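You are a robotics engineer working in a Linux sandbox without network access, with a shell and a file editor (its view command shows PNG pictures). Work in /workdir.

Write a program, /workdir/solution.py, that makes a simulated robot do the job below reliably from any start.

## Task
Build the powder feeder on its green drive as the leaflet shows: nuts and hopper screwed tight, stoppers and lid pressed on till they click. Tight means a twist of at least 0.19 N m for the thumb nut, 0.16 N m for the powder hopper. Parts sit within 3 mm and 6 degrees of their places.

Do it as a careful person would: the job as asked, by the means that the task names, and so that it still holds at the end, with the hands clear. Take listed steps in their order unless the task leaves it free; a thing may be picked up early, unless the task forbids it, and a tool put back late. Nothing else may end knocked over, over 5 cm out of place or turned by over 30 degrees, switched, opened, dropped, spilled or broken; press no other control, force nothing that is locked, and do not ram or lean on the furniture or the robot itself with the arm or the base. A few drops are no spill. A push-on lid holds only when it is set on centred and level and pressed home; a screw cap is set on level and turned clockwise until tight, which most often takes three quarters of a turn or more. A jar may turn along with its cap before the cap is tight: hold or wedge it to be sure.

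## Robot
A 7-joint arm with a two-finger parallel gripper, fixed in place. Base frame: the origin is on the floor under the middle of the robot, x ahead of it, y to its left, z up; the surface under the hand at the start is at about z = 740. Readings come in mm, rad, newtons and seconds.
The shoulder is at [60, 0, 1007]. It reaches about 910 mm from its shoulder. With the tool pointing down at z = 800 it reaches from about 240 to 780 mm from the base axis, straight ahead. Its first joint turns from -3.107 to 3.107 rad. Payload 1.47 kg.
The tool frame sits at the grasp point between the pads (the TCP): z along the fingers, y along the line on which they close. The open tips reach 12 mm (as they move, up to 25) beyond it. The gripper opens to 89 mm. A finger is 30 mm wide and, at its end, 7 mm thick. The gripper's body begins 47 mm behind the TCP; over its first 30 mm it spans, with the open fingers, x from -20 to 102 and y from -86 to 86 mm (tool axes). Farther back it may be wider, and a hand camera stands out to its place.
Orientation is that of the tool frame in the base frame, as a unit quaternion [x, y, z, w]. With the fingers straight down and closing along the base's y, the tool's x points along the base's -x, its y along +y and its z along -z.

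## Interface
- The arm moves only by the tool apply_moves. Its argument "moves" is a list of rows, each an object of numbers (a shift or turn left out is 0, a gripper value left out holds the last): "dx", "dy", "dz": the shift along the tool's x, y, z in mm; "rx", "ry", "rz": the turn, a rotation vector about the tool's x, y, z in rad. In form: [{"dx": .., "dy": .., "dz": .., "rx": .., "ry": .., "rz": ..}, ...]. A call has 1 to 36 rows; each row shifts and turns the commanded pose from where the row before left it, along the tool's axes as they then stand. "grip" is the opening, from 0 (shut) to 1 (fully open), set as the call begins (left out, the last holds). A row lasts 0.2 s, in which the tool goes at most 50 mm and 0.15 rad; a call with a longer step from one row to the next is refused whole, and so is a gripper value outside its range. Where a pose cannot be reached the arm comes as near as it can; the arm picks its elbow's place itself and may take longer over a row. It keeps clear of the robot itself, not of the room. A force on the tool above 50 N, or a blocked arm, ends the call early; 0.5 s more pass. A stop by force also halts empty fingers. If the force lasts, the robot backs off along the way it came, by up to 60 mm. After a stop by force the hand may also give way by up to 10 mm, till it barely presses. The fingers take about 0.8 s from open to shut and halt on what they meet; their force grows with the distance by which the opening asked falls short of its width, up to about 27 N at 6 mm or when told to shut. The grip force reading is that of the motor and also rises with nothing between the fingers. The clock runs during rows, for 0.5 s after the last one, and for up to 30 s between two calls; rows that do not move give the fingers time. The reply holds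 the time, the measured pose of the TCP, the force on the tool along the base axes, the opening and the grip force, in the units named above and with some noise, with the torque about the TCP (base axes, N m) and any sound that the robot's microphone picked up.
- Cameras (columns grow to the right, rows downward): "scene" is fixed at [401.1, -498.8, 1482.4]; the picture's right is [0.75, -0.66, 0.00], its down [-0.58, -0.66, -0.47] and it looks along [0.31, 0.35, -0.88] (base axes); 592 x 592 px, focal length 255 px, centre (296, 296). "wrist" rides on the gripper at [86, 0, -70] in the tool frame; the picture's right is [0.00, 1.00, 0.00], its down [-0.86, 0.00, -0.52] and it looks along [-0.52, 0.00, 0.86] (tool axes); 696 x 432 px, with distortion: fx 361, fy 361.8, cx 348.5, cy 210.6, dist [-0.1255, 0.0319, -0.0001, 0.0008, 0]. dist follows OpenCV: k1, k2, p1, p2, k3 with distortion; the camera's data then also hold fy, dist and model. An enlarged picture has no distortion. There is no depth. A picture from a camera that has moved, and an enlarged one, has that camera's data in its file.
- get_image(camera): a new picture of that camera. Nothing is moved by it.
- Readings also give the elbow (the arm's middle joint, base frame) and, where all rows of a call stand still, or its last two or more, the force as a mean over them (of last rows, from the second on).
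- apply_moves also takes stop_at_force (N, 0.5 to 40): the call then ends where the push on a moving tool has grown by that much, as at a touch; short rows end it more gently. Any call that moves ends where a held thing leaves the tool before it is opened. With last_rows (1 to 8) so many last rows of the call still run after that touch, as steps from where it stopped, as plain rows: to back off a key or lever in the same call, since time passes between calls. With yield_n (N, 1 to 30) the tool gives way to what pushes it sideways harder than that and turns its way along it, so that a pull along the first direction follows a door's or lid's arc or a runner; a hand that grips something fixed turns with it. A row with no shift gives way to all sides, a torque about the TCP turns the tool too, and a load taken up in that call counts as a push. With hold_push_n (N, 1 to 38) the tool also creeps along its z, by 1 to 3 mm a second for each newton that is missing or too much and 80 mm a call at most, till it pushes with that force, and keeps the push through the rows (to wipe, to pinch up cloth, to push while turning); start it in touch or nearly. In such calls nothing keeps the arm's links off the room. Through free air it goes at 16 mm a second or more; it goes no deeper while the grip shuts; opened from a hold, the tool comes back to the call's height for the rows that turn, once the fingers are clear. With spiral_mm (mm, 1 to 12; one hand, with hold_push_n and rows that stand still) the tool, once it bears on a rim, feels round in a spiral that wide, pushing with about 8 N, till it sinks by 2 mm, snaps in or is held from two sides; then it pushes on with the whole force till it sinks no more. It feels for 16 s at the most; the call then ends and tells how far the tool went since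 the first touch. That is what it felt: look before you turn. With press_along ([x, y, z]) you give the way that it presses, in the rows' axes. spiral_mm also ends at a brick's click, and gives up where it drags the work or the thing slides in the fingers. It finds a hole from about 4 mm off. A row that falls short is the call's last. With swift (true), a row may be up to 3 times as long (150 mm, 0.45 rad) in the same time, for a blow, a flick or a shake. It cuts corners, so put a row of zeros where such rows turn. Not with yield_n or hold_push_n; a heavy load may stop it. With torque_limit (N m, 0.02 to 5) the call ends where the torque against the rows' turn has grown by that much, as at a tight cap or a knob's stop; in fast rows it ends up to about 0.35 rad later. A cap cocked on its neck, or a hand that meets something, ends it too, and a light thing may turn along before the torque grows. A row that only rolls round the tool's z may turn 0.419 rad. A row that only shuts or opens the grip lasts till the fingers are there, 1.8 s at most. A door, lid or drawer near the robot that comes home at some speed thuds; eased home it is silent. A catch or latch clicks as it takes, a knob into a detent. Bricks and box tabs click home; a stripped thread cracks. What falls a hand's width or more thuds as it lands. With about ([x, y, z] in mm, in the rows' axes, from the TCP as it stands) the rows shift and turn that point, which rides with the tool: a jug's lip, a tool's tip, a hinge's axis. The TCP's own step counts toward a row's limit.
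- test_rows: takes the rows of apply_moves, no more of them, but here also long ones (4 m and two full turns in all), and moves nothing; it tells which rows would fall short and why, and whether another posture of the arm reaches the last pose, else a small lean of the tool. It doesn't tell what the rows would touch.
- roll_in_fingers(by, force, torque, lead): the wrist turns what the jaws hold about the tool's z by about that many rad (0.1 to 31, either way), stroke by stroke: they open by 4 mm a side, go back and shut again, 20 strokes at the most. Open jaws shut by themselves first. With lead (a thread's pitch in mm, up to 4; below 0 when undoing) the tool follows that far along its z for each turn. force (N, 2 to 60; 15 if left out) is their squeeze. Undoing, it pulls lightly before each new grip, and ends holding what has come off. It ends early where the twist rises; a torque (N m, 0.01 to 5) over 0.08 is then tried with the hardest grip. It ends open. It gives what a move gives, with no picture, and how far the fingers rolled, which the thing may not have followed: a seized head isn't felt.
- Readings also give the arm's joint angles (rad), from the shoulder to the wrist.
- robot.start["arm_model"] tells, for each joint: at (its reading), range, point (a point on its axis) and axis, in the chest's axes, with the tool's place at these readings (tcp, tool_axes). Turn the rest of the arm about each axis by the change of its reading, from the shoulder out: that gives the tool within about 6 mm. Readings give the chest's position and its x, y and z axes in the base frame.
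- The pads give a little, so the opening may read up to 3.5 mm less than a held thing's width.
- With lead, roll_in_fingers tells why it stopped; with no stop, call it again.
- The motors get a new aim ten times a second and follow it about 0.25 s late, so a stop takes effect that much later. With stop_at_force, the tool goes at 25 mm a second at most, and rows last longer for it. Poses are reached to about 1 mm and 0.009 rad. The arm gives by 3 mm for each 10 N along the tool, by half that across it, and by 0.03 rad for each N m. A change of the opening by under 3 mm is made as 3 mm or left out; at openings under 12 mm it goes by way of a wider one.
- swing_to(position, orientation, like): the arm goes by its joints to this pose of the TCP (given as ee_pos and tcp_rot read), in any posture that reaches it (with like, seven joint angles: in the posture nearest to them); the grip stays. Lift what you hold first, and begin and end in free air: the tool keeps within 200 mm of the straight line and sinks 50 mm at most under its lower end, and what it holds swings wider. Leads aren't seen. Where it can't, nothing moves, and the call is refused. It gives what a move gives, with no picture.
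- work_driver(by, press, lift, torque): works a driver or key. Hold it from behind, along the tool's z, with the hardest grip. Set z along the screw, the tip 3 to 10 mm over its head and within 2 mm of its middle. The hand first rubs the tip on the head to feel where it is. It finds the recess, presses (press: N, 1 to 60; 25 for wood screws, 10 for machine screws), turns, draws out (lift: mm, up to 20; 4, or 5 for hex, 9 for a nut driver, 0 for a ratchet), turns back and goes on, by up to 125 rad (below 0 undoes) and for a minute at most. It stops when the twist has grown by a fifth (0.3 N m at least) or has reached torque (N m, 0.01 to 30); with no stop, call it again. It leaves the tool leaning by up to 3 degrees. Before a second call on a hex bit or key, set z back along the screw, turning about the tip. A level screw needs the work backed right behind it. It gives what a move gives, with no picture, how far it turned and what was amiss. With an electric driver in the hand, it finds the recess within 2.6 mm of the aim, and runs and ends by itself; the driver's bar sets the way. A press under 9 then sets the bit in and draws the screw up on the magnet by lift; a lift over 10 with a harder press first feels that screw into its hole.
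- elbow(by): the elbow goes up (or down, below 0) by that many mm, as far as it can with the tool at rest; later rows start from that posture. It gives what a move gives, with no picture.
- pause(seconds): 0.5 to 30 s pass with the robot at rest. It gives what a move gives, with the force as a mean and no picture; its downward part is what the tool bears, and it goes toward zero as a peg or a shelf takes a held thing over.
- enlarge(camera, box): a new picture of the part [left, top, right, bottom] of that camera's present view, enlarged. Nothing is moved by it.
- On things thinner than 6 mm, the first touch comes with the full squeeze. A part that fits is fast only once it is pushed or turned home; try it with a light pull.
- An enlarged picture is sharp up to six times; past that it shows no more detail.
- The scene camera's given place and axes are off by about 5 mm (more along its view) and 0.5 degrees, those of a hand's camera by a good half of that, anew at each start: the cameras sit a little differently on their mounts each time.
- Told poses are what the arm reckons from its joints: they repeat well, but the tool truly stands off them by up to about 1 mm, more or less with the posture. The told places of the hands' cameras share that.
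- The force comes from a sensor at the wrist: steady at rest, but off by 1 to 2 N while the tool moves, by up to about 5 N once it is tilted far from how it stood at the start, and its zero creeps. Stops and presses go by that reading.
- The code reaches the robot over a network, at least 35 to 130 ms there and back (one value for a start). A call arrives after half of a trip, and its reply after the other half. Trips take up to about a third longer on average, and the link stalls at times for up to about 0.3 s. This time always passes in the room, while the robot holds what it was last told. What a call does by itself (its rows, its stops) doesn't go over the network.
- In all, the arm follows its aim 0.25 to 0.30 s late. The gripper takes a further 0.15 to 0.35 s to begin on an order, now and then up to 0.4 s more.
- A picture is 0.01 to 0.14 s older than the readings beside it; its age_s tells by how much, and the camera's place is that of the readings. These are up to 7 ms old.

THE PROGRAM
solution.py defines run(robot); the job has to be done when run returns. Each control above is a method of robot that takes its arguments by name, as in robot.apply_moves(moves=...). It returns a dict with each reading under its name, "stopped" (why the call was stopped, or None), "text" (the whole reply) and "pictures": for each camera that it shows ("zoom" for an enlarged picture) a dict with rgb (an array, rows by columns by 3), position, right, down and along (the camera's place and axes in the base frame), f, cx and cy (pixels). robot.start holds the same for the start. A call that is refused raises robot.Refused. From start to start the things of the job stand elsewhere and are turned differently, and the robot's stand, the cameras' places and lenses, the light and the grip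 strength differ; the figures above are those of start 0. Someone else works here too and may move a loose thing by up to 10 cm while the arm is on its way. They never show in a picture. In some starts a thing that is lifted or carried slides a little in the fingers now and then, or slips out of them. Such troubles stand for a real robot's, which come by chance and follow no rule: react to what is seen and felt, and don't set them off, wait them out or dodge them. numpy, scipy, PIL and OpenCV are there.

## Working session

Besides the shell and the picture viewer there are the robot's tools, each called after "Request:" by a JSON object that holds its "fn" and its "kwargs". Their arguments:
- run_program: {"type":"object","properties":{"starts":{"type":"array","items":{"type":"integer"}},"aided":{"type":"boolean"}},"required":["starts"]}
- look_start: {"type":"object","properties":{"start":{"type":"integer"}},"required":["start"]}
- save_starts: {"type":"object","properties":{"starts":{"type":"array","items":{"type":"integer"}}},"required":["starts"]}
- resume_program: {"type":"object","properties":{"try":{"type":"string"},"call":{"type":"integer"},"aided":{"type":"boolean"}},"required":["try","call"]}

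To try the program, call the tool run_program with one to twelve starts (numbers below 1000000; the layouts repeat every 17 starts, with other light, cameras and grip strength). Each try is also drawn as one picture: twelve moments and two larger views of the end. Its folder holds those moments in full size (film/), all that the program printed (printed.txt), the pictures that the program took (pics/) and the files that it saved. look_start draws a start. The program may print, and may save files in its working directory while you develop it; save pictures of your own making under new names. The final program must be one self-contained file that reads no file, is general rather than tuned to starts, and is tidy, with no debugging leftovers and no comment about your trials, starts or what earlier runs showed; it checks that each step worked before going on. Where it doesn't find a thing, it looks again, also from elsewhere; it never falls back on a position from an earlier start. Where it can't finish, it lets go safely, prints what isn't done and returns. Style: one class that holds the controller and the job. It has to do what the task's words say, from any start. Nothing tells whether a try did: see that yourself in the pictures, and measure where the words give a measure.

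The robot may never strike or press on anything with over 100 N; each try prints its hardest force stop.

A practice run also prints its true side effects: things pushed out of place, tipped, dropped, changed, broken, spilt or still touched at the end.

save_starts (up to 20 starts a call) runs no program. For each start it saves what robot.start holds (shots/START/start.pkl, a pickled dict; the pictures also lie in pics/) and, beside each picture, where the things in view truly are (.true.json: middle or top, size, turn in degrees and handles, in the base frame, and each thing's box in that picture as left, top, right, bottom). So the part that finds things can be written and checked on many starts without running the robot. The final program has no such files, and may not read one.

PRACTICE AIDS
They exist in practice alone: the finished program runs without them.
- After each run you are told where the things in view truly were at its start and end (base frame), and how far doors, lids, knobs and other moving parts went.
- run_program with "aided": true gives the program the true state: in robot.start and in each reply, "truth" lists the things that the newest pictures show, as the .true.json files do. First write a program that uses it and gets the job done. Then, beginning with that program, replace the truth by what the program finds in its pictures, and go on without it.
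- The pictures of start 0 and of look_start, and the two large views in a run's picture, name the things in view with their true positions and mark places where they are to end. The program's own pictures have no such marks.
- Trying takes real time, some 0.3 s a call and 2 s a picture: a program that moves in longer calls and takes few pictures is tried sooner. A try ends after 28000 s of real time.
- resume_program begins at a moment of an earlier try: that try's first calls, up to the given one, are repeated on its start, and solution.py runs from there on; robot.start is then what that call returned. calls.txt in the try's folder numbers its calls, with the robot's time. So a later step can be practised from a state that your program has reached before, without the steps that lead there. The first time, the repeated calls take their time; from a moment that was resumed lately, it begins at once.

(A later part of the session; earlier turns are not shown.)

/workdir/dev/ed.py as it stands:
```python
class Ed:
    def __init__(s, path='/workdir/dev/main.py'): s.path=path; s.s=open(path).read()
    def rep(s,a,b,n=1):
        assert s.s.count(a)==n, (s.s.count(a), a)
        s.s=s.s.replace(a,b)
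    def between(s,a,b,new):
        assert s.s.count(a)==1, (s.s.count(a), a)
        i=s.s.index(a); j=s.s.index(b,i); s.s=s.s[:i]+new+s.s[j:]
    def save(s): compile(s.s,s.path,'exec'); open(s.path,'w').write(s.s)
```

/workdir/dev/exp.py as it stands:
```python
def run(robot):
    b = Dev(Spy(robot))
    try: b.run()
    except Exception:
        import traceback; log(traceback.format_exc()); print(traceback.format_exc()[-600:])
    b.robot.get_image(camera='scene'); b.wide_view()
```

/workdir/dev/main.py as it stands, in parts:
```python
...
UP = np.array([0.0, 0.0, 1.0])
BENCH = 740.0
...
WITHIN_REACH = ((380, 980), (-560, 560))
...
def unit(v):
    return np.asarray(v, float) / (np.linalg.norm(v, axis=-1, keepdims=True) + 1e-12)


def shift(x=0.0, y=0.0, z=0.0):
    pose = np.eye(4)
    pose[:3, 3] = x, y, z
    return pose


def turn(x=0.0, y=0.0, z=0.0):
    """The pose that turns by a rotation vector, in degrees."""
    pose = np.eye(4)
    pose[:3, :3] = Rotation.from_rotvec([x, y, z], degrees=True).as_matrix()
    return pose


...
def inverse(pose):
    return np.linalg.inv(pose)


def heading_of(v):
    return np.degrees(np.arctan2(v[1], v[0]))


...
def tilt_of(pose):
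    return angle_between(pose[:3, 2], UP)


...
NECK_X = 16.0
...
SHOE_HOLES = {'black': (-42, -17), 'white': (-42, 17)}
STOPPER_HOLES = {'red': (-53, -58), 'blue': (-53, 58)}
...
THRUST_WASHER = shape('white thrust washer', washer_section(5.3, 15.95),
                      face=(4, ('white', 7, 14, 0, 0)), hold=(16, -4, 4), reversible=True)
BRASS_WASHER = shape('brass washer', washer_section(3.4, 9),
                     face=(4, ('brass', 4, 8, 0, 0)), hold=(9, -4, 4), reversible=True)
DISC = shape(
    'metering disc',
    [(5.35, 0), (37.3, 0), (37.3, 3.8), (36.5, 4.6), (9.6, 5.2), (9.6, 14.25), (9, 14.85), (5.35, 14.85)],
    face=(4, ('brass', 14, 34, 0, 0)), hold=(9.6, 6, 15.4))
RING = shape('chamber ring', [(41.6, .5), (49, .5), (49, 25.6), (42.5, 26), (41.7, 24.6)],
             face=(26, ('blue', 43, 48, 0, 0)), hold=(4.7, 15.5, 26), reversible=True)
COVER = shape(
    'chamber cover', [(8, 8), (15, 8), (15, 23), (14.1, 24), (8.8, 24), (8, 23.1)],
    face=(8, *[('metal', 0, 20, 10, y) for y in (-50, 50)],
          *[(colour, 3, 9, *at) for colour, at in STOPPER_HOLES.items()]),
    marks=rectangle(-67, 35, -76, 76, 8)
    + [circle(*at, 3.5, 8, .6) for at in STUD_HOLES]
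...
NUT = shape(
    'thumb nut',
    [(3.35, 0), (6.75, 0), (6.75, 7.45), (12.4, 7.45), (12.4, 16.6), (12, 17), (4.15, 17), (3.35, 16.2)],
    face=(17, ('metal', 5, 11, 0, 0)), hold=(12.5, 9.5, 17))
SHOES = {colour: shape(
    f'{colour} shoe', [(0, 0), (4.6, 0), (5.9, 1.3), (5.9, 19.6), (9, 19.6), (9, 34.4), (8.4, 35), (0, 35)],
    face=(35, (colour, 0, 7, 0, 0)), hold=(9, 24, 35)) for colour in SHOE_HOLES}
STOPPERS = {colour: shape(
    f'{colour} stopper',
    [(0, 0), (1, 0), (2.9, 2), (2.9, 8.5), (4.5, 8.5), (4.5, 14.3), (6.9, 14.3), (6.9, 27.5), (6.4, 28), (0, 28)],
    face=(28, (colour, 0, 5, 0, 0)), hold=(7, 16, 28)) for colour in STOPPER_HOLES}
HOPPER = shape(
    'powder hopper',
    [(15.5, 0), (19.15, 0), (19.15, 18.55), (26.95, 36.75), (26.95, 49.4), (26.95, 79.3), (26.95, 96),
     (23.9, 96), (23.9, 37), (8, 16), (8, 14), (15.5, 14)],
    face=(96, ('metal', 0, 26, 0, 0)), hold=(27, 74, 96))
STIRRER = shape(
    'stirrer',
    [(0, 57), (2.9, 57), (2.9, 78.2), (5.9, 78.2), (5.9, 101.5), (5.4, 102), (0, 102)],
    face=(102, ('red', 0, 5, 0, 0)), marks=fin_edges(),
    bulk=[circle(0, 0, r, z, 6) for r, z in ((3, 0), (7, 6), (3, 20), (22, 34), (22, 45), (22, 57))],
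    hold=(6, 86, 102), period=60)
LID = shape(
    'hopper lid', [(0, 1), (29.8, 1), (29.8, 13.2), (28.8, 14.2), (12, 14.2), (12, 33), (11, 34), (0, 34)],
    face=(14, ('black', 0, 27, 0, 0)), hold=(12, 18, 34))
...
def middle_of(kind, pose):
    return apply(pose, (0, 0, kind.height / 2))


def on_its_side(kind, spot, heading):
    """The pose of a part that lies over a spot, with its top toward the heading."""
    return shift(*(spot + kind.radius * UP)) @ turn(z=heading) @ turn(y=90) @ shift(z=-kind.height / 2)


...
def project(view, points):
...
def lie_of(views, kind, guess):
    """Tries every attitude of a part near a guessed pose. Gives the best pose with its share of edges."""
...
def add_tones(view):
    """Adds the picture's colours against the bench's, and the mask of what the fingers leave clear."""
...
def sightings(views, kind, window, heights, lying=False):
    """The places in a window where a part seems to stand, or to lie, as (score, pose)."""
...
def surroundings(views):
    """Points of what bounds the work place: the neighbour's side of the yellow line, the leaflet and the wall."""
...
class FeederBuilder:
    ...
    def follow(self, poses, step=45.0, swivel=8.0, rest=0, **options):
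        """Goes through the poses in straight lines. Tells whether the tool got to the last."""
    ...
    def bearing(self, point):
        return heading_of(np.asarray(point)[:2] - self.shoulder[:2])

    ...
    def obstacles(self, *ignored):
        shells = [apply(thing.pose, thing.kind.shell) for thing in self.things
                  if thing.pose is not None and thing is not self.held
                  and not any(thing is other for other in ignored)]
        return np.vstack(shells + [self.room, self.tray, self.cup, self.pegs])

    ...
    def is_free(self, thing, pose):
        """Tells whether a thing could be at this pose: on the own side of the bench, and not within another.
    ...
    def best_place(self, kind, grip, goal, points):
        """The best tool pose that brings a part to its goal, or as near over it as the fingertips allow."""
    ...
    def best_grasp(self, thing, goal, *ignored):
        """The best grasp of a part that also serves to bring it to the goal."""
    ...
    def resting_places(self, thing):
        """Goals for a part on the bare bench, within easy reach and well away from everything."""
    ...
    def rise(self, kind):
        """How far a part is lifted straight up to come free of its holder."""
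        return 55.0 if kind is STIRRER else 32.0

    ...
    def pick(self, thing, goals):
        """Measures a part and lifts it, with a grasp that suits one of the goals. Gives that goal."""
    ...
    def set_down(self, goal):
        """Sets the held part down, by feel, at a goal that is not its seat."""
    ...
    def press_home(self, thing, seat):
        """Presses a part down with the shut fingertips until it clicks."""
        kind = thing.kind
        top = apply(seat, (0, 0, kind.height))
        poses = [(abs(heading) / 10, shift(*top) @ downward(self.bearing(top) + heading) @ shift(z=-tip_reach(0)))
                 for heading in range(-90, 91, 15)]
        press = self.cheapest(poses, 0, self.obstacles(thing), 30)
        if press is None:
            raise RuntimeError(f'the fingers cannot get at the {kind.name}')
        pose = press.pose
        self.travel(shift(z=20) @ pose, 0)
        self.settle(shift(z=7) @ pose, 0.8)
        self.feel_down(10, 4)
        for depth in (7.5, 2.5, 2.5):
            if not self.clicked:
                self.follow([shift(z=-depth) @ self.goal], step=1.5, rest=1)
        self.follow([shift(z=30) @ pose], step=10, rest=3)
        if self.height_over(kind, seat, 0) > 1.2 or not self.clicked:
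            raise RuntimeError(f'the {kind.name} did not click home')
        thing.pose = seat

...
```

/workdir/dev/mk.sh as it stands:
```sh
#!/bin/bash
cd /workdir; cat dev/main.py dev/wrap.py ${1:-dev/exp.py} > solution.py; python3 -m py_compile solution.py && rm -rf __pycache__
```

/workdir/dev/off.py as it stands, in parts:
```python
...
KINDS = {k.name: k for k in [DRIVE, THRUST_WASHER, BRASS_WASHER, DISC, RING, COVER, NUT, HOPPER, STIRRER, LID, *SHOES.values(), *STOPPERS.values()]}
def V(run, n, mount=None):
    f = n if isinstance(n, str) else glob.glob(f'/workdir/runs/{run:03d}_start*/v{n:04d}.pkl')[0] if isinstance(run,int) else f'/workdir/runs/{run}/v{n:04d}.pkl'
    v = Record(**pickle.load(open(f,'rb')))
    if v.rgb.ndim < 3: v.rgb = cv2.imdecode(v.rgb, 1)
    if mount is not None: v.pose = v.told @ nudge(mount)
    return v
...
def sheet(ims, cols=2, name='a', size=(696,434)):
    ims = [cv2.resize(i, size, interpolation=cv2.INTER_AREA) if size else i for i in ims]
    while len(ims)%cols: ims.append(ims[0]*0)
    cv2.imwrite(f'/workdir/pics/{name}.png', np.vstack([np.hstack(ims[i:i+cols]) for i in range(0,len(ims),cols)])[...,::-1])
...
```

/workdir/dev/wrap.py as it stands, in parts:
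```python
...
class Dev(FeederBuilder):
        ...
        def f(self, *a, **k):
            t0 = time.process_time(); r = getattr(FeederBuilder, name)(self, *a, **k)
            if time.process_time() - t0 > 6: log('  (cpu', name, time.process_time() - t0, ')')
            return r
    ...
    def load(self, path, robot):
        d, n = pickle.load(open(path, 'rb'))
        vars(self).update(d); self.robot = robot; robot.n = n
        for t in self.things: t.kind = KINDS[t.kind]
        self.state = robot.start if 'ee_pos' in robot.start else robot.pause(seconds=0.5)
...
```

```bash
cd /workdir && cat > /tmp/e.py <<'E'
from ed import Ed
e=Ed()
e.rep("""        poses = [shift(*spot) @ turn(z=heading_of(self.drive.pose[:3, 0]))] * kind.stands
        poses += [on_its_side(kind, spot, self.bearing(spot) + away) for away in (130, -130, 90, -90)] * kind.lies
""","""        poses = [shift(*spot) @ turn(z=heading_of(self.drive.pose[:3, 0]))] if kind.stands else []
        if kind.lies:
            poses += [on_its_side(kind, spot, self.bearing(spot) + away) for away in (130, -130, 90, -90)]
""")
e.save()
E
dev/py /tmp/e.py; ls runs/025_start135; cat > dev/plan.py <<'E'
from off import *
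import time
class Off(FeederBuilder):
    def __init__(s, path):
        d, n = pickle.load(open(path, 'rb')); vars(s).update(d)
        for t in s.things: t.kind = KINDS[t.kind]
    def note(s,*w): print(*w)
def goals(b):
    D=b.drive.pose; C=D@shift(NECK_X,0,RING.height); H=C@shift(z=10)
    g=[(THRUST_WASHER,D@shift(z=4),20,0),(DISC,D@shift(z=8),16,0),(RING,D,14,0),(COVER,C,28,0)]
    g+=[(BRASS_WASHER,D@shift(0,y,34),20,0) for y in (61,-61)]+[(NUT,D@shift(0,y,38),10,6.4) for y in (61,-61)]
    g+=[(SHOES[c],C@shift(*h,-11),19,0) for c,h in SHOE_HOLES.items()]+[(STOPPERS[c],C@shift(*h,.5),8,1.8) for c,h in STOPPER_HOLES.items()]
    g+=[(HOPPER,H,12,3.3),(STIRRER,H@shift(z=14),84,0),(LID,H@shift(z=88),29,1.3)]
    return g
def upto(b,kind,i=0):
    for k,seat,entry,rest in goals(b):
        t=next(t for t in b.things if t.kind is k and not t.fitted)
        if k is kind:
            if i==0: return t,Record(pose=seat@shift(z=rest),entry=entry)
            i-=1
        t.pose=seat; t.fitted=True
if __name__=='__main__':
  for r in sys.argv[1:]:
    b=Off(f'/workdir/runs/{r}/state_finding.pkl'); print(r,len(b.bare),len(b.tray),len(b.pegs),len(b.cup),len(b.room))
    for k,seat,entry,rest in goals(b):
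        t=next(t for t in b.things if t.kind is k and not t.fitted); goal=Record(pose=seat@shift(z=rest),entry=entry)
        t0=time.time(); g=b.best_grasp(t,goal); rp=b.resting_places(t)
        if g is None: print(k.name,'NONE',t.pose[:3,3])
        else:
            p=b.best_place(k,inverse(g.pose)@t.pose,goal,b.obstacles(t))
            print(f'{k.name:20s}',t.pose[:3,3].round(),'cost %.0f lift %.1f head %.0f lean %.0f | place cost %.0f lift %.1f head %.0f | %.1fs'%(g.cost,g.lift,heading_of(g.pose[:3,0]),180-tilt_of(g.pose),p.cost,p.lift,heading_of(p.pose[:3,0]),time.time()-t0),rp[0].pose[:3,3].round())
        t.pose=seat; t.fitted=True
E
dev/py dev/plan.py 025_start135 025_start136 025_start137 025_start140
```

```text
calls.txt
film
film.png
log.txt
pics
printed.txt
solution.py
state_finding.pkl
state_locate13.pkl
state_locate29.pkl
v0003.pkl
v0005.pkl
v0007.pkl
v0009.pkl
v0011.pkl
v0013.pkl
v0015.pkl
v0017.pkl
v0019.pkl
v0021.pkl
v0023.pkl
v0025.pkl
v0027.pkl
v0029.pkl
v0031.pkl
025_start135 1149 2054 53 29 3969
white thrust washer  [714.  86. 768.] cost 12 lift 0.0 head 7 lean 0 | place cost 159 lift 6.0 head 27 | 0.8s [440. 240. 740.]
metering disc        [ 780. -374.  740.] cost 42 lift 0.0 head -27 lean 30 | place cost 15 lift 0.0 head -8 | 0.2s [440. 240. 740.]
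chamber ring         [ 774. -208.  740.] cost 18 lift 0.0 head 44 lean 0 | place cost 9 lift 0.0 head 34 | 0.4s [440. 240. 740.]
chamber cover        [ 592. -264.  740.] cost 17 lift 0.0 head -66 lean 0 | place cost 23 lift 0.0 head -95 | 0.1s [ 440. -240.  740.]
brass washer         [660. 130. 772.] cost 12 lift 0.0 head 12 lean 0 | place cost 121 lift 4.5 head 2 | 0.9s [440. 240. 740.]
brass washer         [662.  80. 768.] cost 12 lift 0.0 head 8 lean 0 | place cost 122 lift 4.5 head -13 | 0.8s [440. 240. 740.]
thumb nut            [686. 186. 760.] cost 23 lift 0.0 head 47 lean 0 | place cost 8 lift 0.0 head 6 | 0.8s [440. 240. 740.]
thumb nut            [686. 230. 760.] cost 11 lift 0.0 head 20 lean 0 | place cost 9 lift 0.0 head -10 | 0.2s [440. 240. 740.]
black shoe           [610. 130. 744.] cost 12 lift 0.0 head 13 lean 0 | place cost 9 lift 0.0 head 3 | 0.3s [457. 235. 749.]
white shoe           [610.  80. 744.] cost 12 lift 0.0 head 8 lean 0 | place cost 27 lift 0.0 head 108 | 0.6s [457. 235. 749.]
red stopper          [608. 232. 752.] cost 11 lift 0.0 head 23 lean 0 | place cost 11 lift 0.0 head -7 | 0.3s [453. 236. 747.]
blue stopper         [608. 180. 756.] cost 12 lift 0.0 head 18 lean 0 | place cost 10 lift 0.0 head 8 | 0.3s [453. 236. 747.]
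powder hopper        [ 684. -438.  740.] cost 24 lift 0.0 head -35 lean 18 | place cost 9 lift 0.0 head -5 | 0.1s [ 440. -240.  740.]
stirrer              [786. 120. 744.] cost 24 lift 0.0 head 9 lean 12 | place cost 9 lift 0.0 head -1 | 0.1s [489. 224. 746.]
hopper lid           [796. 198. 740.] cost 24 lift 0.0 head 15 lean 12 | place cost 10 lift 0.0 head -5 | 0.1s [440. 240. 740.]
025_start136 1167 2131 63 29 4276
white thrust washer  [712.  86. 768.] cost 12 lift 0.0 head 8 lean 0 | place cost 159 lift 6.0 head 28 | 0.8s [440. 240. 740.]
metering disc        [ 776. -376.  740.] cost 36 lift 0.0 head -28 lean 24 | place cost 15 lift 0.0 head -7 | 0.1s [440. 240. 740.]
chamber ring         [ 716. -252.  740.] cost 15 lift 0.0 head -31 lean 0 | place cost 9 lift 0.0 head 29 | 0.4s [440. 240. 740.]
chamber cover        [ 592. -284.  740.] cost 17 lift 0.0 head -78 lean 0 | place cost 23 lift 0.0 head -86 | 0.1s [ 440. -240.  740.]
brass washer         [660. 130. 768.] cost 12 lift 0.0 head 12 lean 0 | place cost 121 lift 4.5 head 3 | 0.9s [440. 240. 740.]
brass washer         [660.  80. 768.] cost 12 lift 0.0 head 8 lean 0 | place cost 122 lift 4.5 head -12 | 0.8s [440. 240. 740.]
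thumb nut            [702. 186. 760.] cost 12 lift 0.0 head 16 lean 0 | place cost 8 lift 0.0 head 6 | 0.3s [440. 240. 740.]
thumb nut            [654. 198. 760.] cost 16 lift 0.0 head 78 lean 0 | place cost 9 lift 0.0 head -11 | 0.4s [440. 240. 740.]
black shoe           [606. 130. 740.] cost 12 lift 0.0 head 13 lean 0 | place cost 9 lift 0.0 head 4 | 0.3s [457. 235. 749.]
white shoe           [608.  80. 740.] cost 12 lift 0.0 head 8 lean 0 | place cost 27 lift 0.0 head 109 | 0.5s [457. 235. 749.]
red stopper          [608. 230. 752.] cost 11 lift 0.0 head 23 lean 0 | place cost 11 lift 0.0 head -7 | 0.2s [453. 236. 747.]
blue stopper         [608. 180. 752.] cost 12 lift 0.0 head 18 lean 0 | place cost 10 lift 0.0 head 9 | 0.2s [453. 236. 747.]
powder hopper        [ 550. -452.  744.] cost 6 lift 0.0 head -43 lean 0 | place cost 9 lift 0.0 head -2 | 0.1s [ 430. -260.  740.]
stirrer              [786. 120. 740.] cost 24 lift 0.0 head 9 lean 12 | place cost 9 lift 0.0 head -0 | 0.1s [489. 224. 746.]
hopper lid           [888. 182. 740.] cost 48 lift 0.0 head 12 lean 36 | place cost 10 lift 0.0 head -7 | 0.1s [440. 240. 740.]
025_start137 911 2157 49 29 4160
white thrust washer  [712.  86. 768.] cost 12 lift 0.0 head 8 lean 0 | place cost 159 lift 6.0 head 28 | 0.7s [440. 180. 740.]
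metering disc        [ 794. -358.  744.] cost 42 lift 0.0 head -26 lean 30 | place cost 15 lift 0.0 head -6 | 0.1s [ 440. -150.  740.]
chamber ring         [ 770. -254.  740.] cost 20 lift 0.0 head 60 lean 0 | place cost 9 lift 0.0 head 31 | 0.4s [ 440. -150.  740.]
chamber cover        [ 658. -268.  740.] cost 17 lift 0.0 head -84 lean 0 | place cost 23 lift 0.0 head -92 | 0.1s [ 440. -150.  740.]
brass washer         [660. 130. 768.] cost 12 lift 0.0 head 12 lean 0 | place cost 121 lift 4.5 head 2 | 0.8s [440. 180. 740.]
brass washer         [660.  80. 768.] cost 12 lift 0.0 head 8 lean 0 | place cost 122 lift 4.5 head -12 | 0.8s [440. 180. 740.]
thumb nut            [680. 182. 760.] cost 12 lift 0.0 head 16 lean 0 | place cost 8 lift 0.0 head 7 | 0.3s [440. 180. 740.]
thumb nut            [660. 230. 760.] cost 11 lift 0.0 head 21 lean 0 | place cost 9 lift 0.0 head -9 | 0.2s [440. 180. 740.]
black shoe           [608. 130. 744.] cost 12 lift 0.0 head 13 lean 0 | place cost 9 lift 0.0 head 4 | 0.2s [456. 173. 749.]
white shoe           [608.  80. 744.] cost 12 lift 0.0 head 8 lean 0 | place cost 27 lift 0.0 head 108 | 0.5s [456. 173. 749.]
red stopper          [608. 230. 752.] cost 11 lift 0.0 head 23 lean 0 | place cost 11 lift 0.0 head -7 | 0.2s [453. 174. 747.]
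blue stopper         [608. 180. 756.] cost 12 lift 0.0 head 18 lean 0 | place cost 10 lift 0.0 head 8 | 0.2s [453. 174. 747.]
powder hopper        [ 526. -308.  740.] cost 6 lift 0.0 head -33 lean 0 | place cost 9 lift 0.0 head -3 | 0.1s [ 440. -240.  740.]
stirrer              [784. 120. 744.] cost 24 lift 0.0 head 9 lean 12 | place cost 9 lift 0.0 head -0 | 0.1s [ 459. -270.  746.]
hopper lid           [888. 182. 740.] cost 54 lift 0.0 head 22 lean 42 | place cost 10 lift 0.0 head -7 | 0.1s [ 450. -220.  740.]
025_start140 1062 2207 68 29 4108
white thrust washer  [712.  86. 768.] cost 12 lift 0.0 head 8 lean 0 | place cost 159 lift 6.0 head 27 | 0.8s [440. 240. 740.]
metering disc        [ 790. -410.  744.] cost 121 lift 6.0 head -49 lean 36 | place cost 15 lift 0.0 head 1 | 0.5s [440. 240. 740.]
chamber ring         [ 756. -238.  740.] cost 17 lift 0.0 head -69 lean 0 | place cost 10 lift 0.0 head 31 | 0.4s [440. 240. 740.]
chamber cover        [ 560. -244.  740.] cost 14 lift 0.0 head -56 lean 0 | place cost 23 lift 0.0 head -88 | 0.1s [ 430. -260.  740.]
brass washer         [660. 130. 768.] cost 16 lift 0.0 head -48 lean 0 | place cost 121 lift 4.5 head 2 | 1.8s [440. 240. 740.]
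brass washer         [660.  80. 768.] cost 12 lift 0.0 head 8 lean 0 | place cost 122 lift 4.5 head -12 | 0.8s [440. 240. 740.]
thumb nut            [698. 186. 760.] cost 14 lift 0.0 head 46 lean 0 | place cost 8 lift 0.0 head 6 | 0.3s [440. 240. 740.]
thumb nut            [650. 168. 760.] cost 12 lift 0.0 head 26 lean 0 | place cost 9 lift 0.0 head -14 | 0.3s [440. 240. 740.]
black shoe           [608. 130. 744.] cost 12 lift 0.0 head 13 lean 0 | place cost 9 lift 0.0 head 3 | 0.3s [457. 235. 749.]
white shoe           [608.  80. 744.] cost 12 lift 0.0 head 8 lean 0 | place cost 27 lift 0.0 head 108 | 0.5s [457. 235. 749.]
red stopper          [608. 232. 752.] cost 11 lift 0.0 head 23 lean 0 | place cost 11 lift 0.0 head -7 | 0.2s [453. 236. 747.]
blue stopper         [608. 180. 756.] cost 12 lift 0.0 head 18 lean 0 | place cost 10 lift 0.0 head 8 | 0.2s [453. 236. 747.]
powder hopper        [ 680. -368.  740.] cost 12 lift 0.0 head -31 lean 6 | place cost 9 lift 0.0 head -1 | 0.1s [ 430. -260.  740.]
stirrer              [786. 120. 744.] cost 24 lift 0.0 head 9 lean 12 | place cost 9 lift 0.0 head -1 | 0.1s [489. 224. 746.]
hopper lid           [802. 230. 740.] cost 30 lift 0.0 head 17 lean 18 | place cost 10 lift 0.0 head -3 | 0.1s [440. 240. 740.]
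```

```bash
cd /workdir && cat > /tmp/e.py <<'E'
from ed import Ed
e=Ed()
e.between("        if self.best_grasp(thing, goal) is None:\n","    def rise(self","""        grasp = self.best_grasp(thing, goal)
        if grasp and grasp.cost < 80:
            return
        for other in self.things:
            if (other is not thing and not other.fitted and other.pose is not None and other.kind.stands
                    and other.pose[2, 3] < BENCH + 10 and np.linalg.norm((other.pose - thing.pose)[:3, 3]) < 250):
                freed = self.best_grasp(thing, goal, other)
                if freed and (grasp is None or freed.cost < grasp.cost - 50):
                    self.set_down(self.pick(other, self.resting_places(other)))
                    return

""")
e.save()
E
dev/py /tmp/e.py; dev/mk.sh
```

```text
(no output)
```

Request:
{"fn": "run_program", "kwargs": {"starts": [135,136,137,140], "aided": true}}

```text
start 135: the program ran to its end; ended at 837 s after 309 calls; force stops 0; side effects: none; picture: runs/026_start135/film.png
truly, at the start (base frame, mm): white thrust washer middle [712.0, 85.0, 771.0], turned 90.0 degrees; metering disc middle [779.0, -374.0, 748.0], turned 88.0 degrees; chamber ring middle [774.0, -209.0, 753.0], turned 62.0 degrees; chamber cover middle [576.0, -273.0, 752.0], turned -61.0 degrees; brass washer middle [660.0, 80.0, 771.0], turned 90.0 degrees; brass washer middle [660.0, 130.0, 771.0], turned 90.0 degrees; spreader shoe middle [608.0, 80.0, 760.0], turned 90.0 degrees; suction shoe middle [608.0, 130.0, 760.0], turned 90.0 degrees; stirrer middle [785.0, 120.0, 795.0], turned 90.0 degrees; thumb nut middle [685.0, 185.0, 770.0], turned 92.0 degrees; thumb nut middle [684.0, 230.0, 770.0], turned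 111.0 degrees; gas stopper middle [608.0, 180.0, 768.0], turned 90.0 degrees; outlet stopper middle [608.0, 230.0, 768.0], turned 90.0 degrees; powder hopper middle [684.0, -438.0, 788.0], turned -80.0 degrees; hopper lid middle [796.0, 198.0, 757.0], turned 74.0 degrees
truly, at the end (base frame, mm): chamber ring middle [650.0, -80.0, 793.0], turned 51.0 degrees; chamber cover middle [651.0, -79.0, 818.0], turned -90.0 degrees; spreader shoe middle [625.0, -62.0, 812.0], turned 20.0 degrees; suction shoe middle [624.0, -97.0, 812.0], turned 81.0 degrees; stirrer middle [785.0, 120.0, 795.0], turned 90.0 degrees; thumb nut middle [650.0, -19.0, 826.0], turned 19.0 degrees; thumb nut middle [650.0, -141.0, 826.0], turned -41.0 degrees; gas stopper middle [608.0, 180.0, 768.0], turned 90.0 degrees; outlet stopper middle [613.0, -138.0, 821.0], turned 60.0 degrees; powder hopper middle [684.0, -438.0, 788.0], turned -80.0 degrees; hopper lid middle [796.0, 198.0, 757.0], turned 74.0 degrees
Stopped: the red stopper did not click home. Not done: shoes and stoppers; hopper, stirrer and lid.

start 136: the program ran to its end; ended at 834 s after 305 calls; force stops 0; side effects: none; picture: runs/026_start136/film.png
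truly, at the start (base frame, mm): white thrust washer middle [712.0, 85.0, 771.0], turned 90.0 degrees; metering disc middle [776.0, -376.0, 748.0], turned 104.0 degrees; chamber ring middle [716.0, -252.0, 753.0], turned 110.0 degrees; chamber cover middle [575.0, -285.0, 752.0], turned -81.0 degrees; brass washer middle [660.0, 80.0, 771.0], turned 90.0 degrees; brass washer middle [660.0, 130.0, 771.0], turned 90.0 degrees; spreader shoe middle [608.0, 80.0, 760.0], turned 90.0 degrees; suction shoe middle [608.0, 130.0, 760.0], turned 90.0 degrees; stirrer middle [785.0, 120.0, 795.0], turned 90.0 degrees; thumb nut middle [702.0, 187.0, 770.0], turned 90.0 degrees; thumb nut middle [655.0, 199.0, 770.0], turned 98.0 degrees; gas stopper middle [608.0, 180.0, 768.0], turned 90.0 degrees; outlet stopper middle [608.0, 230.0, 768.0], turned 90.0 degrees; powder hopper middle [550.0, -454.0, 788.0], turned -87.0 degrees; hopper lid middle [891.0, 184.0, 757.0], turned 69.0 degrees
truly, at the end (base frame, mm): chamber ring middle [650.0, -79.0, 793.0], turned 110.0 degrees; chamber cover middle [651.0, -80.0, 818.0], turned -90.0 degrees; spreader shoe middle [625.0, -63.0, 812.0], turned 20.0 degrees; suction shoe middle [625.0, -97.0, 812.0], turned 81.0 degrees; stirrer middle [785.0, 120.0, 795.0], turned 90.0 degrees; thumb nut middle [650.0, -19.0, 826.0], turned 77.0 degrees; thumb nut middle [650.0, -141.0, 826.0], turned -81.0 degrees; gas stopper middle [608.0, 180.0, 768.0], turned 90.0 degrees; outlet stopper middle [613.0, -138.0, 821.0], turned 62.0 degrees; powder hopper middle [550.0, -454.0, 788.0], turned -87.0 degrees; hopper lid middle [891.0, 184.0, 757.0], turned 69.0 degrees
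Stopped: the red stopper did not click home. Not done: shoes and stoppers; hopper, stirrer and lid.

start 137: the program ran to its end; ended at 862 s after 317 calls; force stops 0; side effects: none; picture: runs/026_start137/film.png
truly, at the start (base frame, mm): white thrust washer middle [712.0, 85.0, 771.0], turned 90.0 degrees; metering disc middle [794.0, -360.0, 748.0], turned 89.0 degrees; chamber ring middle [770.0, -255.0, 753.0], turned 90.0 degrees; chamber cover middle [642.0, -271.0, 752.0], turned -83.0 degrees; brass washer middle [660.0, 80.0, 771.0], turned 90.0 degrees; brass washer middle [660.0, 130.0, 771.0], turned 90.0 degrees; spreader shoe middle [608.0, 80.0, 760.0], turned 90.0 degrees; suction shoe middle [608.0, 130.0, 760.0], turned 90.0 degrees; stirrer middle [785.0, 120.0, 795.0], turned 90.0 degrees; thumb nut middle [680.0, 181.0, 770.0], turned 91.0 degrees; thumb nut middle [660.0, 230.0, 770.0], turned 90.0 degrees; gas stopper middle [608.0, 180.0, 768.0], turned 90.0 degrees; outlet stopper middle [608.0, 230.0, 768.0], turned 90.0 degrees; powder hopper middle [525.0, -309.0, 788.0], turned -65.0 degrees; hopper lid middle [890.0, 183.0, 757.0], turned 60.0 degrees
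truly, at the end (base frame, mm): chamber ring middle [650.0, -80.0, 793.0], turned 59.0 degrees; chamber cover middle [651.0, -80.0, 818.0], turned -90.0 degrees; spreader shoe middle [625.0, -63.0, 812.0], turned 20.0 degrees; suction shoe middle [625.0, -98.0, 812.0], turned 80.0 degrees; stirrer middle [785.0, 120.0, 795.0], turned 90.0 degrees; thumb nut middle [650.0, -19.0, 826.0], turned 73.0 degrees; thumb nut middle [650.0, -141.0, 826.0], turned -84.0 degrees; gas stopper middle [608.0, 180.0, 768.0], turned 90.0 degrees; outlet stopper middle [613.0, -138.0, 821.0], turned 60.0 degrees; powder hopper middle [525.0, -309.0, 788.0], turned -65.0 degrees; hopper lid middle [890.0, 183.0, 757.0], turned 60.0 degrees
Stopped: the red stopper did not click home. Not done: shoes and stoppers; hopper, stirrer and lid.

start 140: the program ran to its end; ended at 880 s after 327 calls; force stops 0; side effects: none; picture: runs/026_start140/film.png
truly, at the start (base frame, mm): white thrust washer middle [712.0, 85.0, 771.0], turned 90.0 degrees; metering disc middle [791.0, -412.0, 748.0], turned 90.0 degrees; chamber ring middle [756.0, -239.0, 753.0], turned 65.0 degrees; chamber cover middle [545.0, -253.0, 752.0], turned -59.0 degrees; brass washer middle [660.0, 80.0, 771.0], turned 90.0 degrees; brass washer middle [660.0, 130.0, 771.0], turned 90.0 degrees; spreader shoe middle [608.0, 80.0, 760.0], turned 90.0 degrees; suction shoe middle [608.0, 130.0, 760.0], turned 90.0 degrees; stirrer middle [785.0, 120.0, 795.0], turned 90.0 degrees; thumb nut middle [698.0, 185.0, 770.0], turned 103.0 degrees; thumb nut middle [650.0, 167.0, 770.0], turned 93.0 degrees; gas stopper middle [608.0, 180.0, 768.0], turned 90.0 degrees; outlet stopper middle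 [608.0, 230.0, 768.0], turned 90.0 degrees; powder hopper middle [680.0, -369.0, 788.0], turned -73.0 degrees; hopper lid middle [803.0, 230.0, 757.0], turned 70.0 degrees
truly, at the end (base frame, mm): chamber ring middle [651.0, -80.0, 793.0], turned 105.0 degrees; chamber cover middle [650.0, -80.0, 818.0], turned -90.0 degrees; spreader shoe middle [625.0, -63.0, 812.0], turned 19.0 degrees; suction shoe middle [625.0, -97.0, 812.0], turned 80.0 degrees; stirrer middle [785.0, 120.0, 795.0], turned 90.0 degrees; thumb nut middle [650.0, -19.0, 826.0], turned 72.0 degrees; thumb nut middle [650.0, -141.0, 826.0], turned -69.0 degrees; gas stopper middle [608.0, 180.0, 768.0], turned 90.0 degrees; outlet stopper middle [613.0, -138.0, 821.0], turned 60.0 degrees; powder hopper middle [440.0, 240.0, 788.0], turned -14.0 degrees; hopper lid middle [803.0, 230.0, 757.0], turned 70.0 degrees
Stopped: the red stopper did not click home. Not done: shoes and stoppers; hopper, stirrer and lid.
```

```bash
cd /workdir; tail -32 runs/026_start135/log.txt | cut -c1-260; grep -n -A14 "def press_home" dev/main_v1.py | head -5; sed -n '/def press_home/,/def straddle/p' dev/main_v1.py; grep -h -B2 -A1 "snap" runs/024_start13[13]/log.txt | cut -c1-250 | head -40
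```

```text
  pic v0287
in hand red stopper [-0.21 -0.09  0.64] [-0.22 -0.17  0.  ] 0.62
     true [608. 230. 768.] [755. 782.] tilt 0 yaw 90.0
  #288  {'moves': 6} t 800.8 [608.8 230.1 826.9] F [-0.2 -0.2 -0.2] Mz 0.0 gap 14.1 q3/7 0.15 0.07 mean force: [0.0, -0.17, -0.04]
  #289  {'moves': 27} t 807.0 [ 613.7 -137.7  869.6] F [ 0.3  0.  -0.2] Mz 0.0 gap 14.1 q3/7 -0.08 -0.14 mean force: [0.43, -0.12, -0.22]
  pic v0290
in hand red stopper [-0.29  0.01  0.32] [ 0.06 -0.14 -0.  ] 0.76
     true [ 613. -137.  843.] [830. 857.] tilt 0 yaw 60.0 in tool [-0.63 -0.67 26.6 ]
place [ 614.54 -137.97  848.37] -7.22 0.26 0.0
  #291  {'moves': 3} t 808.5 [ 613.8 -137.7  859.3] F [ 0.3  0.  -0.2] Mz 0.0 gap 14.1 q3/7 -0.08 -0.14 mean force: [0.3, -0.22, -0.4]
  #292  {'moves': 3} t 809.7 [ 614.6 -138.2  859.2] F [ 0.  -0.1  0. ] Mz 0.0 gap 14.1 q3/7 -0.08 -0.14 mean force: [0.09, -0.16, -0.06]
  #293  {'moves': 14, 'stop_at_force': 5} t 813.6 [ 614.6 -138.3  847.7] F [-0.1  0.1  0.7] Mz 0.0 gap 14.1 q3/7 -0.08 -0.14 stopped in row 14: TOUCH
short by -0.67 [-0.06 -0.26 -0.67]
  #294  {'moves': 4, 'grip': 0.24} t 815.3 [ 614.3 -138.2  847.5] F [ 0.  -0.1  0. ] Mz -0.01 gap 20.8 q3/7 -0.08 -0.14 mean force: [0.01, -0.11, 0.04]
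  #295  {'moves': 7} t 817.3 [ 614.4 -138.5  878.1] F [ 0.2 -0.3 -0.1] Mz -0.01 gap 20.8 q3/7 -0.08 -0.14 mean force: [0.19, -0.2, -0.08]
  pic v0296
height red stopper [ 0.17 -0.24  0.72] [ 0.   -0.22  0.51] 0.67
     true [ 614. -138.  821.] [808. 835.] tilt 0 yaw 60.0
  #297  {'moves': 11, 'grip': 0.0} t 820.3 [ 613.8 -137.7  877.8] F [ 0.  -0.2 -0.4] Mz 0.0 gap 0.0 q3/7 -0.22 0.72 mean force: [-0.02, -0.1, -0.3]
  #298  {'moves': 3} t 821.5 [ 613.6 -137.5  864.9] F [-0.1  0.  -0.1] Mz -0.01 gap 0.0 q3/7 -0.22 0.71 mean force: [0.03, -0.01, -0.27]
  #299  {'moves': 10, 'stop_at_force': 4} t 824.0 [ 614.3 -137.6  860. ] F [0.  0.  0.8] Mz -0.01 gap 0.0 q3/7 -0.22 0.71 stopped in row 10: TOUCH
  #300  {'moves': 6} t 825.8 [ 614.6 -137.5  859.8] F [-3.3  0.4 10.6] Mz -0.01 gap 0.0 q3/7 -0.22 0.71 
  #301  {'moves': 3} t 827.0 [ 615.2 -137.6  859.7] F [-5.1  1.2 14.9] Mz -0.01 gap 0.0 q3/7 -0.22 0.71 
  #302  {'moves': 3} t 828.1 [ 615.9 -137.7  859.4] F [-5.5  2.3 17.9] Mz -0.01 gap 0.0 q3/7 -0.22 0.71 
  #303  {'moves': 8} t 830.3 [ 613.3 -137.4  888.8] F [ 0.  -0.2 -0.3] Mz -0.01 gap 0.0 q3/7 -0.23 0.72 mean force: [-0.11, -0.15, -0.18]
  pic v0304
height red stopper [-0.21 -0.38  1.01] [-0.31 -0.23  0.76] 0.68
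     true [ 613. -138.  821.] [808. 835.] tilt 0 yaw 60.0
  #305  {'moves': 4, 'grip': 0.09} t 832.3 [ 613.2 -137.4  888.7] F [-0.1 -0.4 -0.1] Mz -0.01 gap 8.0 q3/7 -0.23 0.72 mean force: [-0.03, -0.14, -0.26]
  #306  {'moves': 4} t 833.7 [ 612.6 -137.6  938.4] F [-0.3 -0.2 -0.8] Mz -0.01 gap 8.0 q3/7 -0.23 0.73 
  #307  {'moves': 15, 'grip': 1.0} t 837.3 [ 519.2   -0.1 1069.2] F [-0.2  0.   0. ] Mz 0.0 gap 88.8 q3/7 -0.09 0.02 mean force: [-0.21, 0.01, 0.14]
  pic v0309
1166:    def press_home(self, thing, seat):
1167-        """Presses a part down with the shut fingertips until it clicks."""
1168-        kind = thing.kind
1169-        top = apply(seat, (0, 0, kind.height))
1170-        poses = [(abs(heading) / 10, shift(*top) @ downward(self.bearing(top) + heading) @ shift(z=-tip_reach(0)))
    def press_home(self, thing, seat):
        """Presses a part down with the shut fingertips until it clicks."""
        kind = thing.kind
        top = apply(seat, (0, 0, kind.height))
        poses = [(abs(heading) / 10, shift(*top) @ downward(self.bearing(top) + heading) @ shift(z=-tip_reach(0)))
                 for heading in range(-90, 91, 15)]
        pose = self.cheapest(poses, 0, self.obstacles(thing), 30)
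        self.travel(shift(z=20) @ pose, 0)
        for force in (26, 32, 38):
            self.settle(shift(z=7) @ pose, 0.8)
            self.feel_down(24, force, step=1.5)
            if self.clicked:
                break
        self.follow([shift(z=30) @ pose], step=10, rest=3)
        if self.height_over(kind, seat, 0) > 1.2 or not self.clicked:
            raise RuntimeError(f'the {kind.name} did not click home')
        thing.pose = seat

    def straddle(self, thing):
  #336  {'moves': 4, 'grip': 0.0} t 870.0 [ 613.3 -137.4  878.3] F [ 0.6  0.1 -0.9] Mz -0.01 gap 0.0 q3/7 -0.1 -0.03 mean force: [0.64, -0.08, -0.78]
  #337  {'moves': 3} t 871.2 [ 613.5 -137.4  864.8] F [ 0.  -0.3 -0.6] Mz 0.0 gap 0.0 q3/7 -0.1 -0.03 mean force: [0.21, -0.34, -0.88]
  #338  {'moves': 16, 'stop_at_force': 26} t 875.0 [ 614.5 -138.1  858.8] F [ 0.  -0.2  0.6] Mz 0.01 gap 0.0 q3/7 -0.1 -0.03 heard: snap | stopped in row 16: TOUCH
  #339  {'moves': 6} t 876.8 [ 612.3 -137.4  888.4] F [-0.3 -0.3 -1.1] Mz 0.0 gap 0.0 q3/7 -0.1 -0.03 mean force: [0.07, -0.11, -0.96]
--
  #359  {'moves': 11, 'grip': 0.0} t 908.0 [613.2 -21.8 879.4] F [ 0.4  0.3 -0.4] Mz 0.0 gap 0.0 q3/7 -0.12 0.75 mean force: [0.47, 0.09, -0.51]
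  #360  {'moves': 3} t 909.2 [613.3 -22.  866.1] F [ 0.2 -0.2 -0.6] Mz 0.0 gap 0.0 q3/7 -0.12 0.75 mean force: [0.46, -0.13, -0.79]
  #361  {'moves': 16, 'stop_at_force': 26} t 913.2 [614.3 -21.9 859.1] F [-0.2 -0.5 -0.1] Mz 0.0 gap 0.0 q3/7 -0.11 0.75 heard: snap | stopped in row 16: TOUCH
  #362  {'moves': 6} t 914.9 [612.7 -22.  888. ] F [ 0.2 -0.4 -0.6] Mz 0.0 gap 0.0 q3/7 -0.12 0.76 mean force: [0.13, -0.21, -0.59]
--
  #425  {'moves': 35, 'stop_at_force': 5} t 1095.1 [663.9 -80.  952.6] F [-0.7  0.5  1.6] Mz -0.03 gap 23.1 q3/7 -0.01 -0.12 
short by -0.23 [ 0.35 -0.05 -0.22]
  #426  {'moves': 4, 'grip': 0.35} t 1096.8 [663.7 -79.9 950.5] F [ 0.1  0.3 -1.2] Mz -0.02 gap 31.4 q3/7 -0.01 -0.12 mean force: [-0.09, 0.4, -0.56] | heard: snap
  #427  {'moves': 7} t 1098.8 [663.8 -79.9 986.8] F [ 0.   0.5 -1.9] Mz -0.03 gap 31.4 q3/7 -0.02 -0.12 mean force: [-0.12, 0.49, -1.95]
--
  #303  {'moves': 3} t 811.8 [ 614.2 -137.5  865.6] F [-0.2 -0.1  0.1] Mz 0.0 gap 0.0 q3/7 -0.22 0.71 mean force: [-0.19, -0.14, -0.26]
  #304  {'moves': 3} t 813.0 [ 613.1 -138.   865.7] F [-0.1 -0.3 -0.1] Mz 0.0 gap 0.0 q3/7 -0.22 0.71 mean force: [-0.16, -0.2, -0.13]
  #305  {'moves': 16, 'stop_at_force': 26} t 816.8 [ 615.4 -138.1  858.6] F [-0.5 -0.1  0.8] Mz 0.01 gap 0.0 q3/7 -0.21 0.71 heard: snap | stops so far: 1, the hardest at 50 N | stopped in row 16: the force on the tool passed its limit at 50 N (the r
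  #306  {'moves': 7} t 818.7 [ 613.3 -137.8  888.6] F [-0.4 -0.2 -0.3] Mz 0.0 gap 0.0 q3/7 -0.22 0.72 mean force: [-0.28, -0.15, -0.15] | stops so far: 1, the hardest at 50 N
--
  #327  {'moves': 16, 'stop_at_force': 26} t 855.5 [617.7 -21.1 858.7] F [-0.7  0.1  1.3] Mz -0.01 gap 0.0 q3/7 -0.17 0.98 stops so far: 1, the hardest at 50 N | stopped in row 16: TOUCH
  #328  {'moves': 3} t 856.7 [614.4 -21.7 865.1] F [-0.2 -0.2 -0.2] Mz -0.01 gap 0.0 q3/7 -0.18 0.99 mean force: [-0.4, -0.15, -0.06] | stops so far: 1, the hardest at 50 N
  #329  {'moves': 16, 'stop_at_force': 32} t 860.5 [616.1 -21.6 858.7] F [-10.1   0.7  26.4] Mz 0.01 gap 0.0 q3/7 -0.17 0.98 heard: snap | stops so far: 1, the hardest at 50 N
  #330  {'moves': 8} t 862.6 [613.9 -21.9 888.4] F [-0.2 -0.2 -0.3] Mz 0.0 gap 0.0 q3/7 -0.18 0.99 mean force: [-0.3, -0.14, -0.27] | stops so far: 1, the hardest at 50 N
--
  #398  {'moves': 34, 'stop_at_force': 5} t 1048.4 [662.7 -79.8 951.3] F [-0.2  0.   0. ] Mz 0.01 gap 23.5 q3/7 -0.02 -0.12 stops so far: 1, the hardest at 50 N | stopped in row 34: TOUCH
short by 0.02 [-0.   -0.18  0.02]
  #399  {'moves': 4, 'grip': 0.35} t 1050.2 [662.7 -79.8 951.3] F [ 0.1  0.  -0.4] Mz 0.01 gap 30.7 q3/7 -0.02 -0.12 mean force: [0.1, 0.02, -0.48] | heard: snap | stops so far: 1, the hardest at 50 N
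  #400  {'moves': 7} t 1052.1 [662.9 -79.9 987.7] F [ 0.1  0.1 -0.7] Mz 0.0 gap 30.7 q3/7 -0.02 -0.11 mean force: [-0.02, 0.1, -0.85] | stops so far: 1, the hardest at 50 N
```

```bash
cd /workdir && cat > /tmp/e.py <<'E'
from ed import Ed
e=Ed()
e.rep("""        for depth in (7.5, 2.5, 2.5):
            if not self.clicked:
                self.follow([shift(z=-depth) @ self.goal], step=1.5, rest=1)
""","""        # The arm gives outward under load, so a push that is to go straight down aims a little inward.
        push = 0.15 * unit((self.shoulder - top) * (1, 1, 0)) - UP
        for depth in (10, 4, 4, 4, 4, 4):
            if not self.clicked and self.state['wrist_force'][2] < 33:
                self.follow([shift(*(depth * push)) @ self.goal], step=1.5, rest=1)
""")
e.save()
E
dev/py /tmp/e.py; cat > /tmp/b.py <<'E'
from off import *
vs=[V('023_start102',n) for n in range(346,357,2)]
ims=[]
for v in vs:
    c=project(v,np.array([647,-123,861.]))
    ims.append(cv2.resize(cv2.getRectSubPix(v.rgb,(260,260),tuple(c)),(440,440),interpolation=cv2.INTER_CUBIC)); print(c, v.pose[:3,3])
sheet(ims,3,size=None)
E
dev/py /tmp/b.py
```

```text
[638.25 403.04] [ 695.34  158.17 1180.36]
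[381.7  346.67] [ 705.93 -102.68 1180.7 ]
[115.16 378.65] [ 614.76 -347.07 1179.86]
[ 96.35 163.33] [ 512.33 -304.85 1170.94]
[395.66 108.19] [ 600.6   -75.3  1170.13]
[661.94 204.28] [ 578.59  168.95 1170.94]
```

View /workdir/pics/a.png

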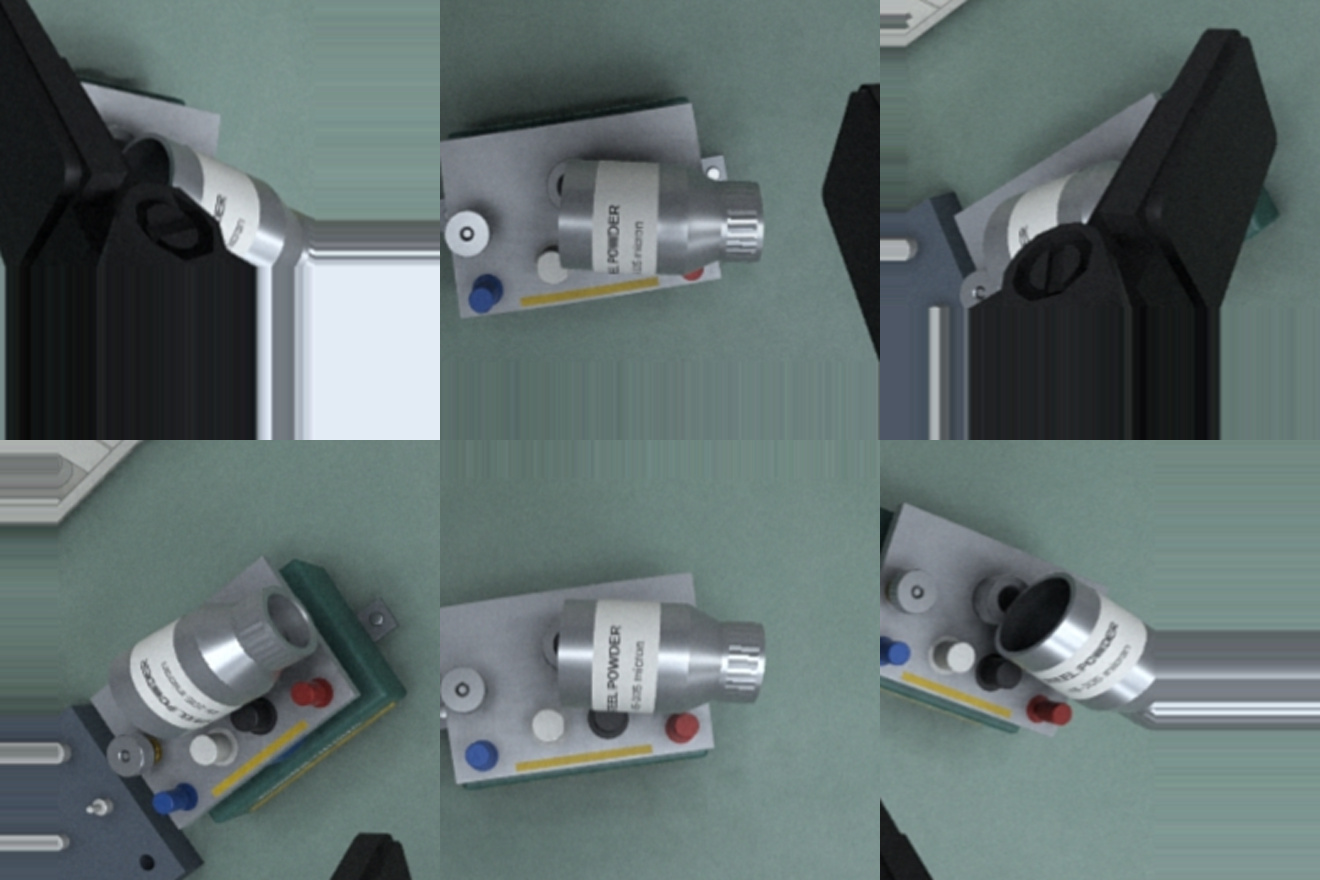

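```bash
cd /workdir && cat > /tmp/a.py <<'E'
from plan import *
r='023_start102'
views=[add_tones(V(r,n)) for n in range(346,357,2)]
b=Off('/workdir/runs/025_start136/state_finding.pkl'); b.room=surroundings(views)
t,goal=upto(b,HOPPER); t.pose=None; t.upset=True
k=HOPPER; f=[]
x,y=b.drive.pose[:2,3]
for w,h in [(WITHIN_REACH, np.arange(0, 41, 4)),(((x-110,x+110),(y-140,y+140)), np.arange(44,105,4))]:
    for lying in (False,True): f+=sightings(views,k,w,BENCH+h,lying)
f.sort(key=lambda a:-a[0]); shown=[]
for s,p in f:
    m=middle_of(k,p)
    if b.is_free(t,p) and all(np.linalg.norm(m-q)>15 for q in shown): shown.append(m); print(round(s,2),m,round(tilt_of(p)),round(heading_of(p[:3,2 if tilt_of(p)>1 else 0])))
    if len(shown)>12: break
t0=time.time()
p,s=lie_of([views[i] for i in (1,3,4,5)],k,shift(*shown[0])@shift(z=-48)); print(middle_of(k,p),tilt_of(p),heading_of(p[:3,2]),s,time.time()-t0)
E
dev/py /tmp/a.py
```

```text
0.19 [645.91 -35.84 838.95] 90 0
0.18 [ 649.91 -111.84  866.95] 90 90
0.18 [649.91 -61.84 870.95] 90 -90
0.17 [ 659.91 -103.84  838.95] 90 90
0.17 [657.91 -73.84 862.95] 90 -105
0.16 [ 645.91 -125.84  870.95] 90 75
0.16 [ 653.91 -115.84  850.95] 90 90
0.16 [ 643.91 -137.84  858.95] 90 75
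0.15 [653.91 -91.84 858.95] 90 90
0.15 [642.   404.   794.95] 90 0
0.15 [652.   420.   766.95] 90 180
0.15 [665.91 -77.84 838.95] 90 -105
0.15 [660.   410.   786.95] 90 180
[626.54 -59.42 811.81] 92.16637213648089 89.5266572906594 0.27383766745468874 27.13419795036316
```

```bash
cd /workdir && cat > /tmp/a.py <<'E'
from plan import *
r='023_start102'
views=[add_tones(V(r,n)) for n in range(346,357,2)]
k=HOPPER
t0=time.time()
import cProfile,pstats
pr=cProfile.Profile(); pr.enable()
p,s=lie_of([views[i] for i in (1,3,5)],k,shift(649.9,-111.8,867)@shift(z=-48)); print(middle_of(k,p),tilt_of(p),heading_of(p[:3,2]),s,time.time()-t0)
pr.disable(); pstats.Stats(pr).sort_stats('cumtime').print_stats(12)
E
dev/py /tmp/a.py | cut -c1-150; nproc
```

```text
[ 647.84 -123.31  860.91] 95.02397113530233 78.68100686079153 0.6219162363740677 24.76581645011902
         1663225 function calls (1662594 primitive calls) in 24.744 seconds

   Ordered by: cumulative time
   List reduced from 347 to 12 due to restriction <12>

   ncalls  tottime  percall  cumtime  percall filename:lineno(function)
        1    0.752    0.752   24.744   24.744 /workdir/dev/main.py:474(lie_of)
     1260    0.790    0.001   14.443    0.011 /workdir/dev/main.py:346(shown_edges)
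     1260    9.032    0.007   10.660    0.008 /workdir/dev/main.py:237(outline)
     1260    2.600    0.002    7.435    0.006 /workdir/dev/main.py:330(edge_strength)
       42    0.006    0.000    6.886    0.164 /workdir/dev/main.py:436(refine)
      378    0.144    0.000    5.331    0.014 /workdir/dev/main.py:415(match_edges)
    45852    4.177    0.000    4.177    0.000 {method 'reduce' of 'numpy.ufunc' objects}
     3402    0.015    0.000    2.323    0.001 {method 'mean' of 'numpy.ndarray' objects}
     1260    0.253    0.000    2.245    0.002 /workdir/dev/main.py:286(behind_fingers)
     3402    0.093    0.000    1.760    0.001 /workdir/dev/main.py:323(sample)


2
```

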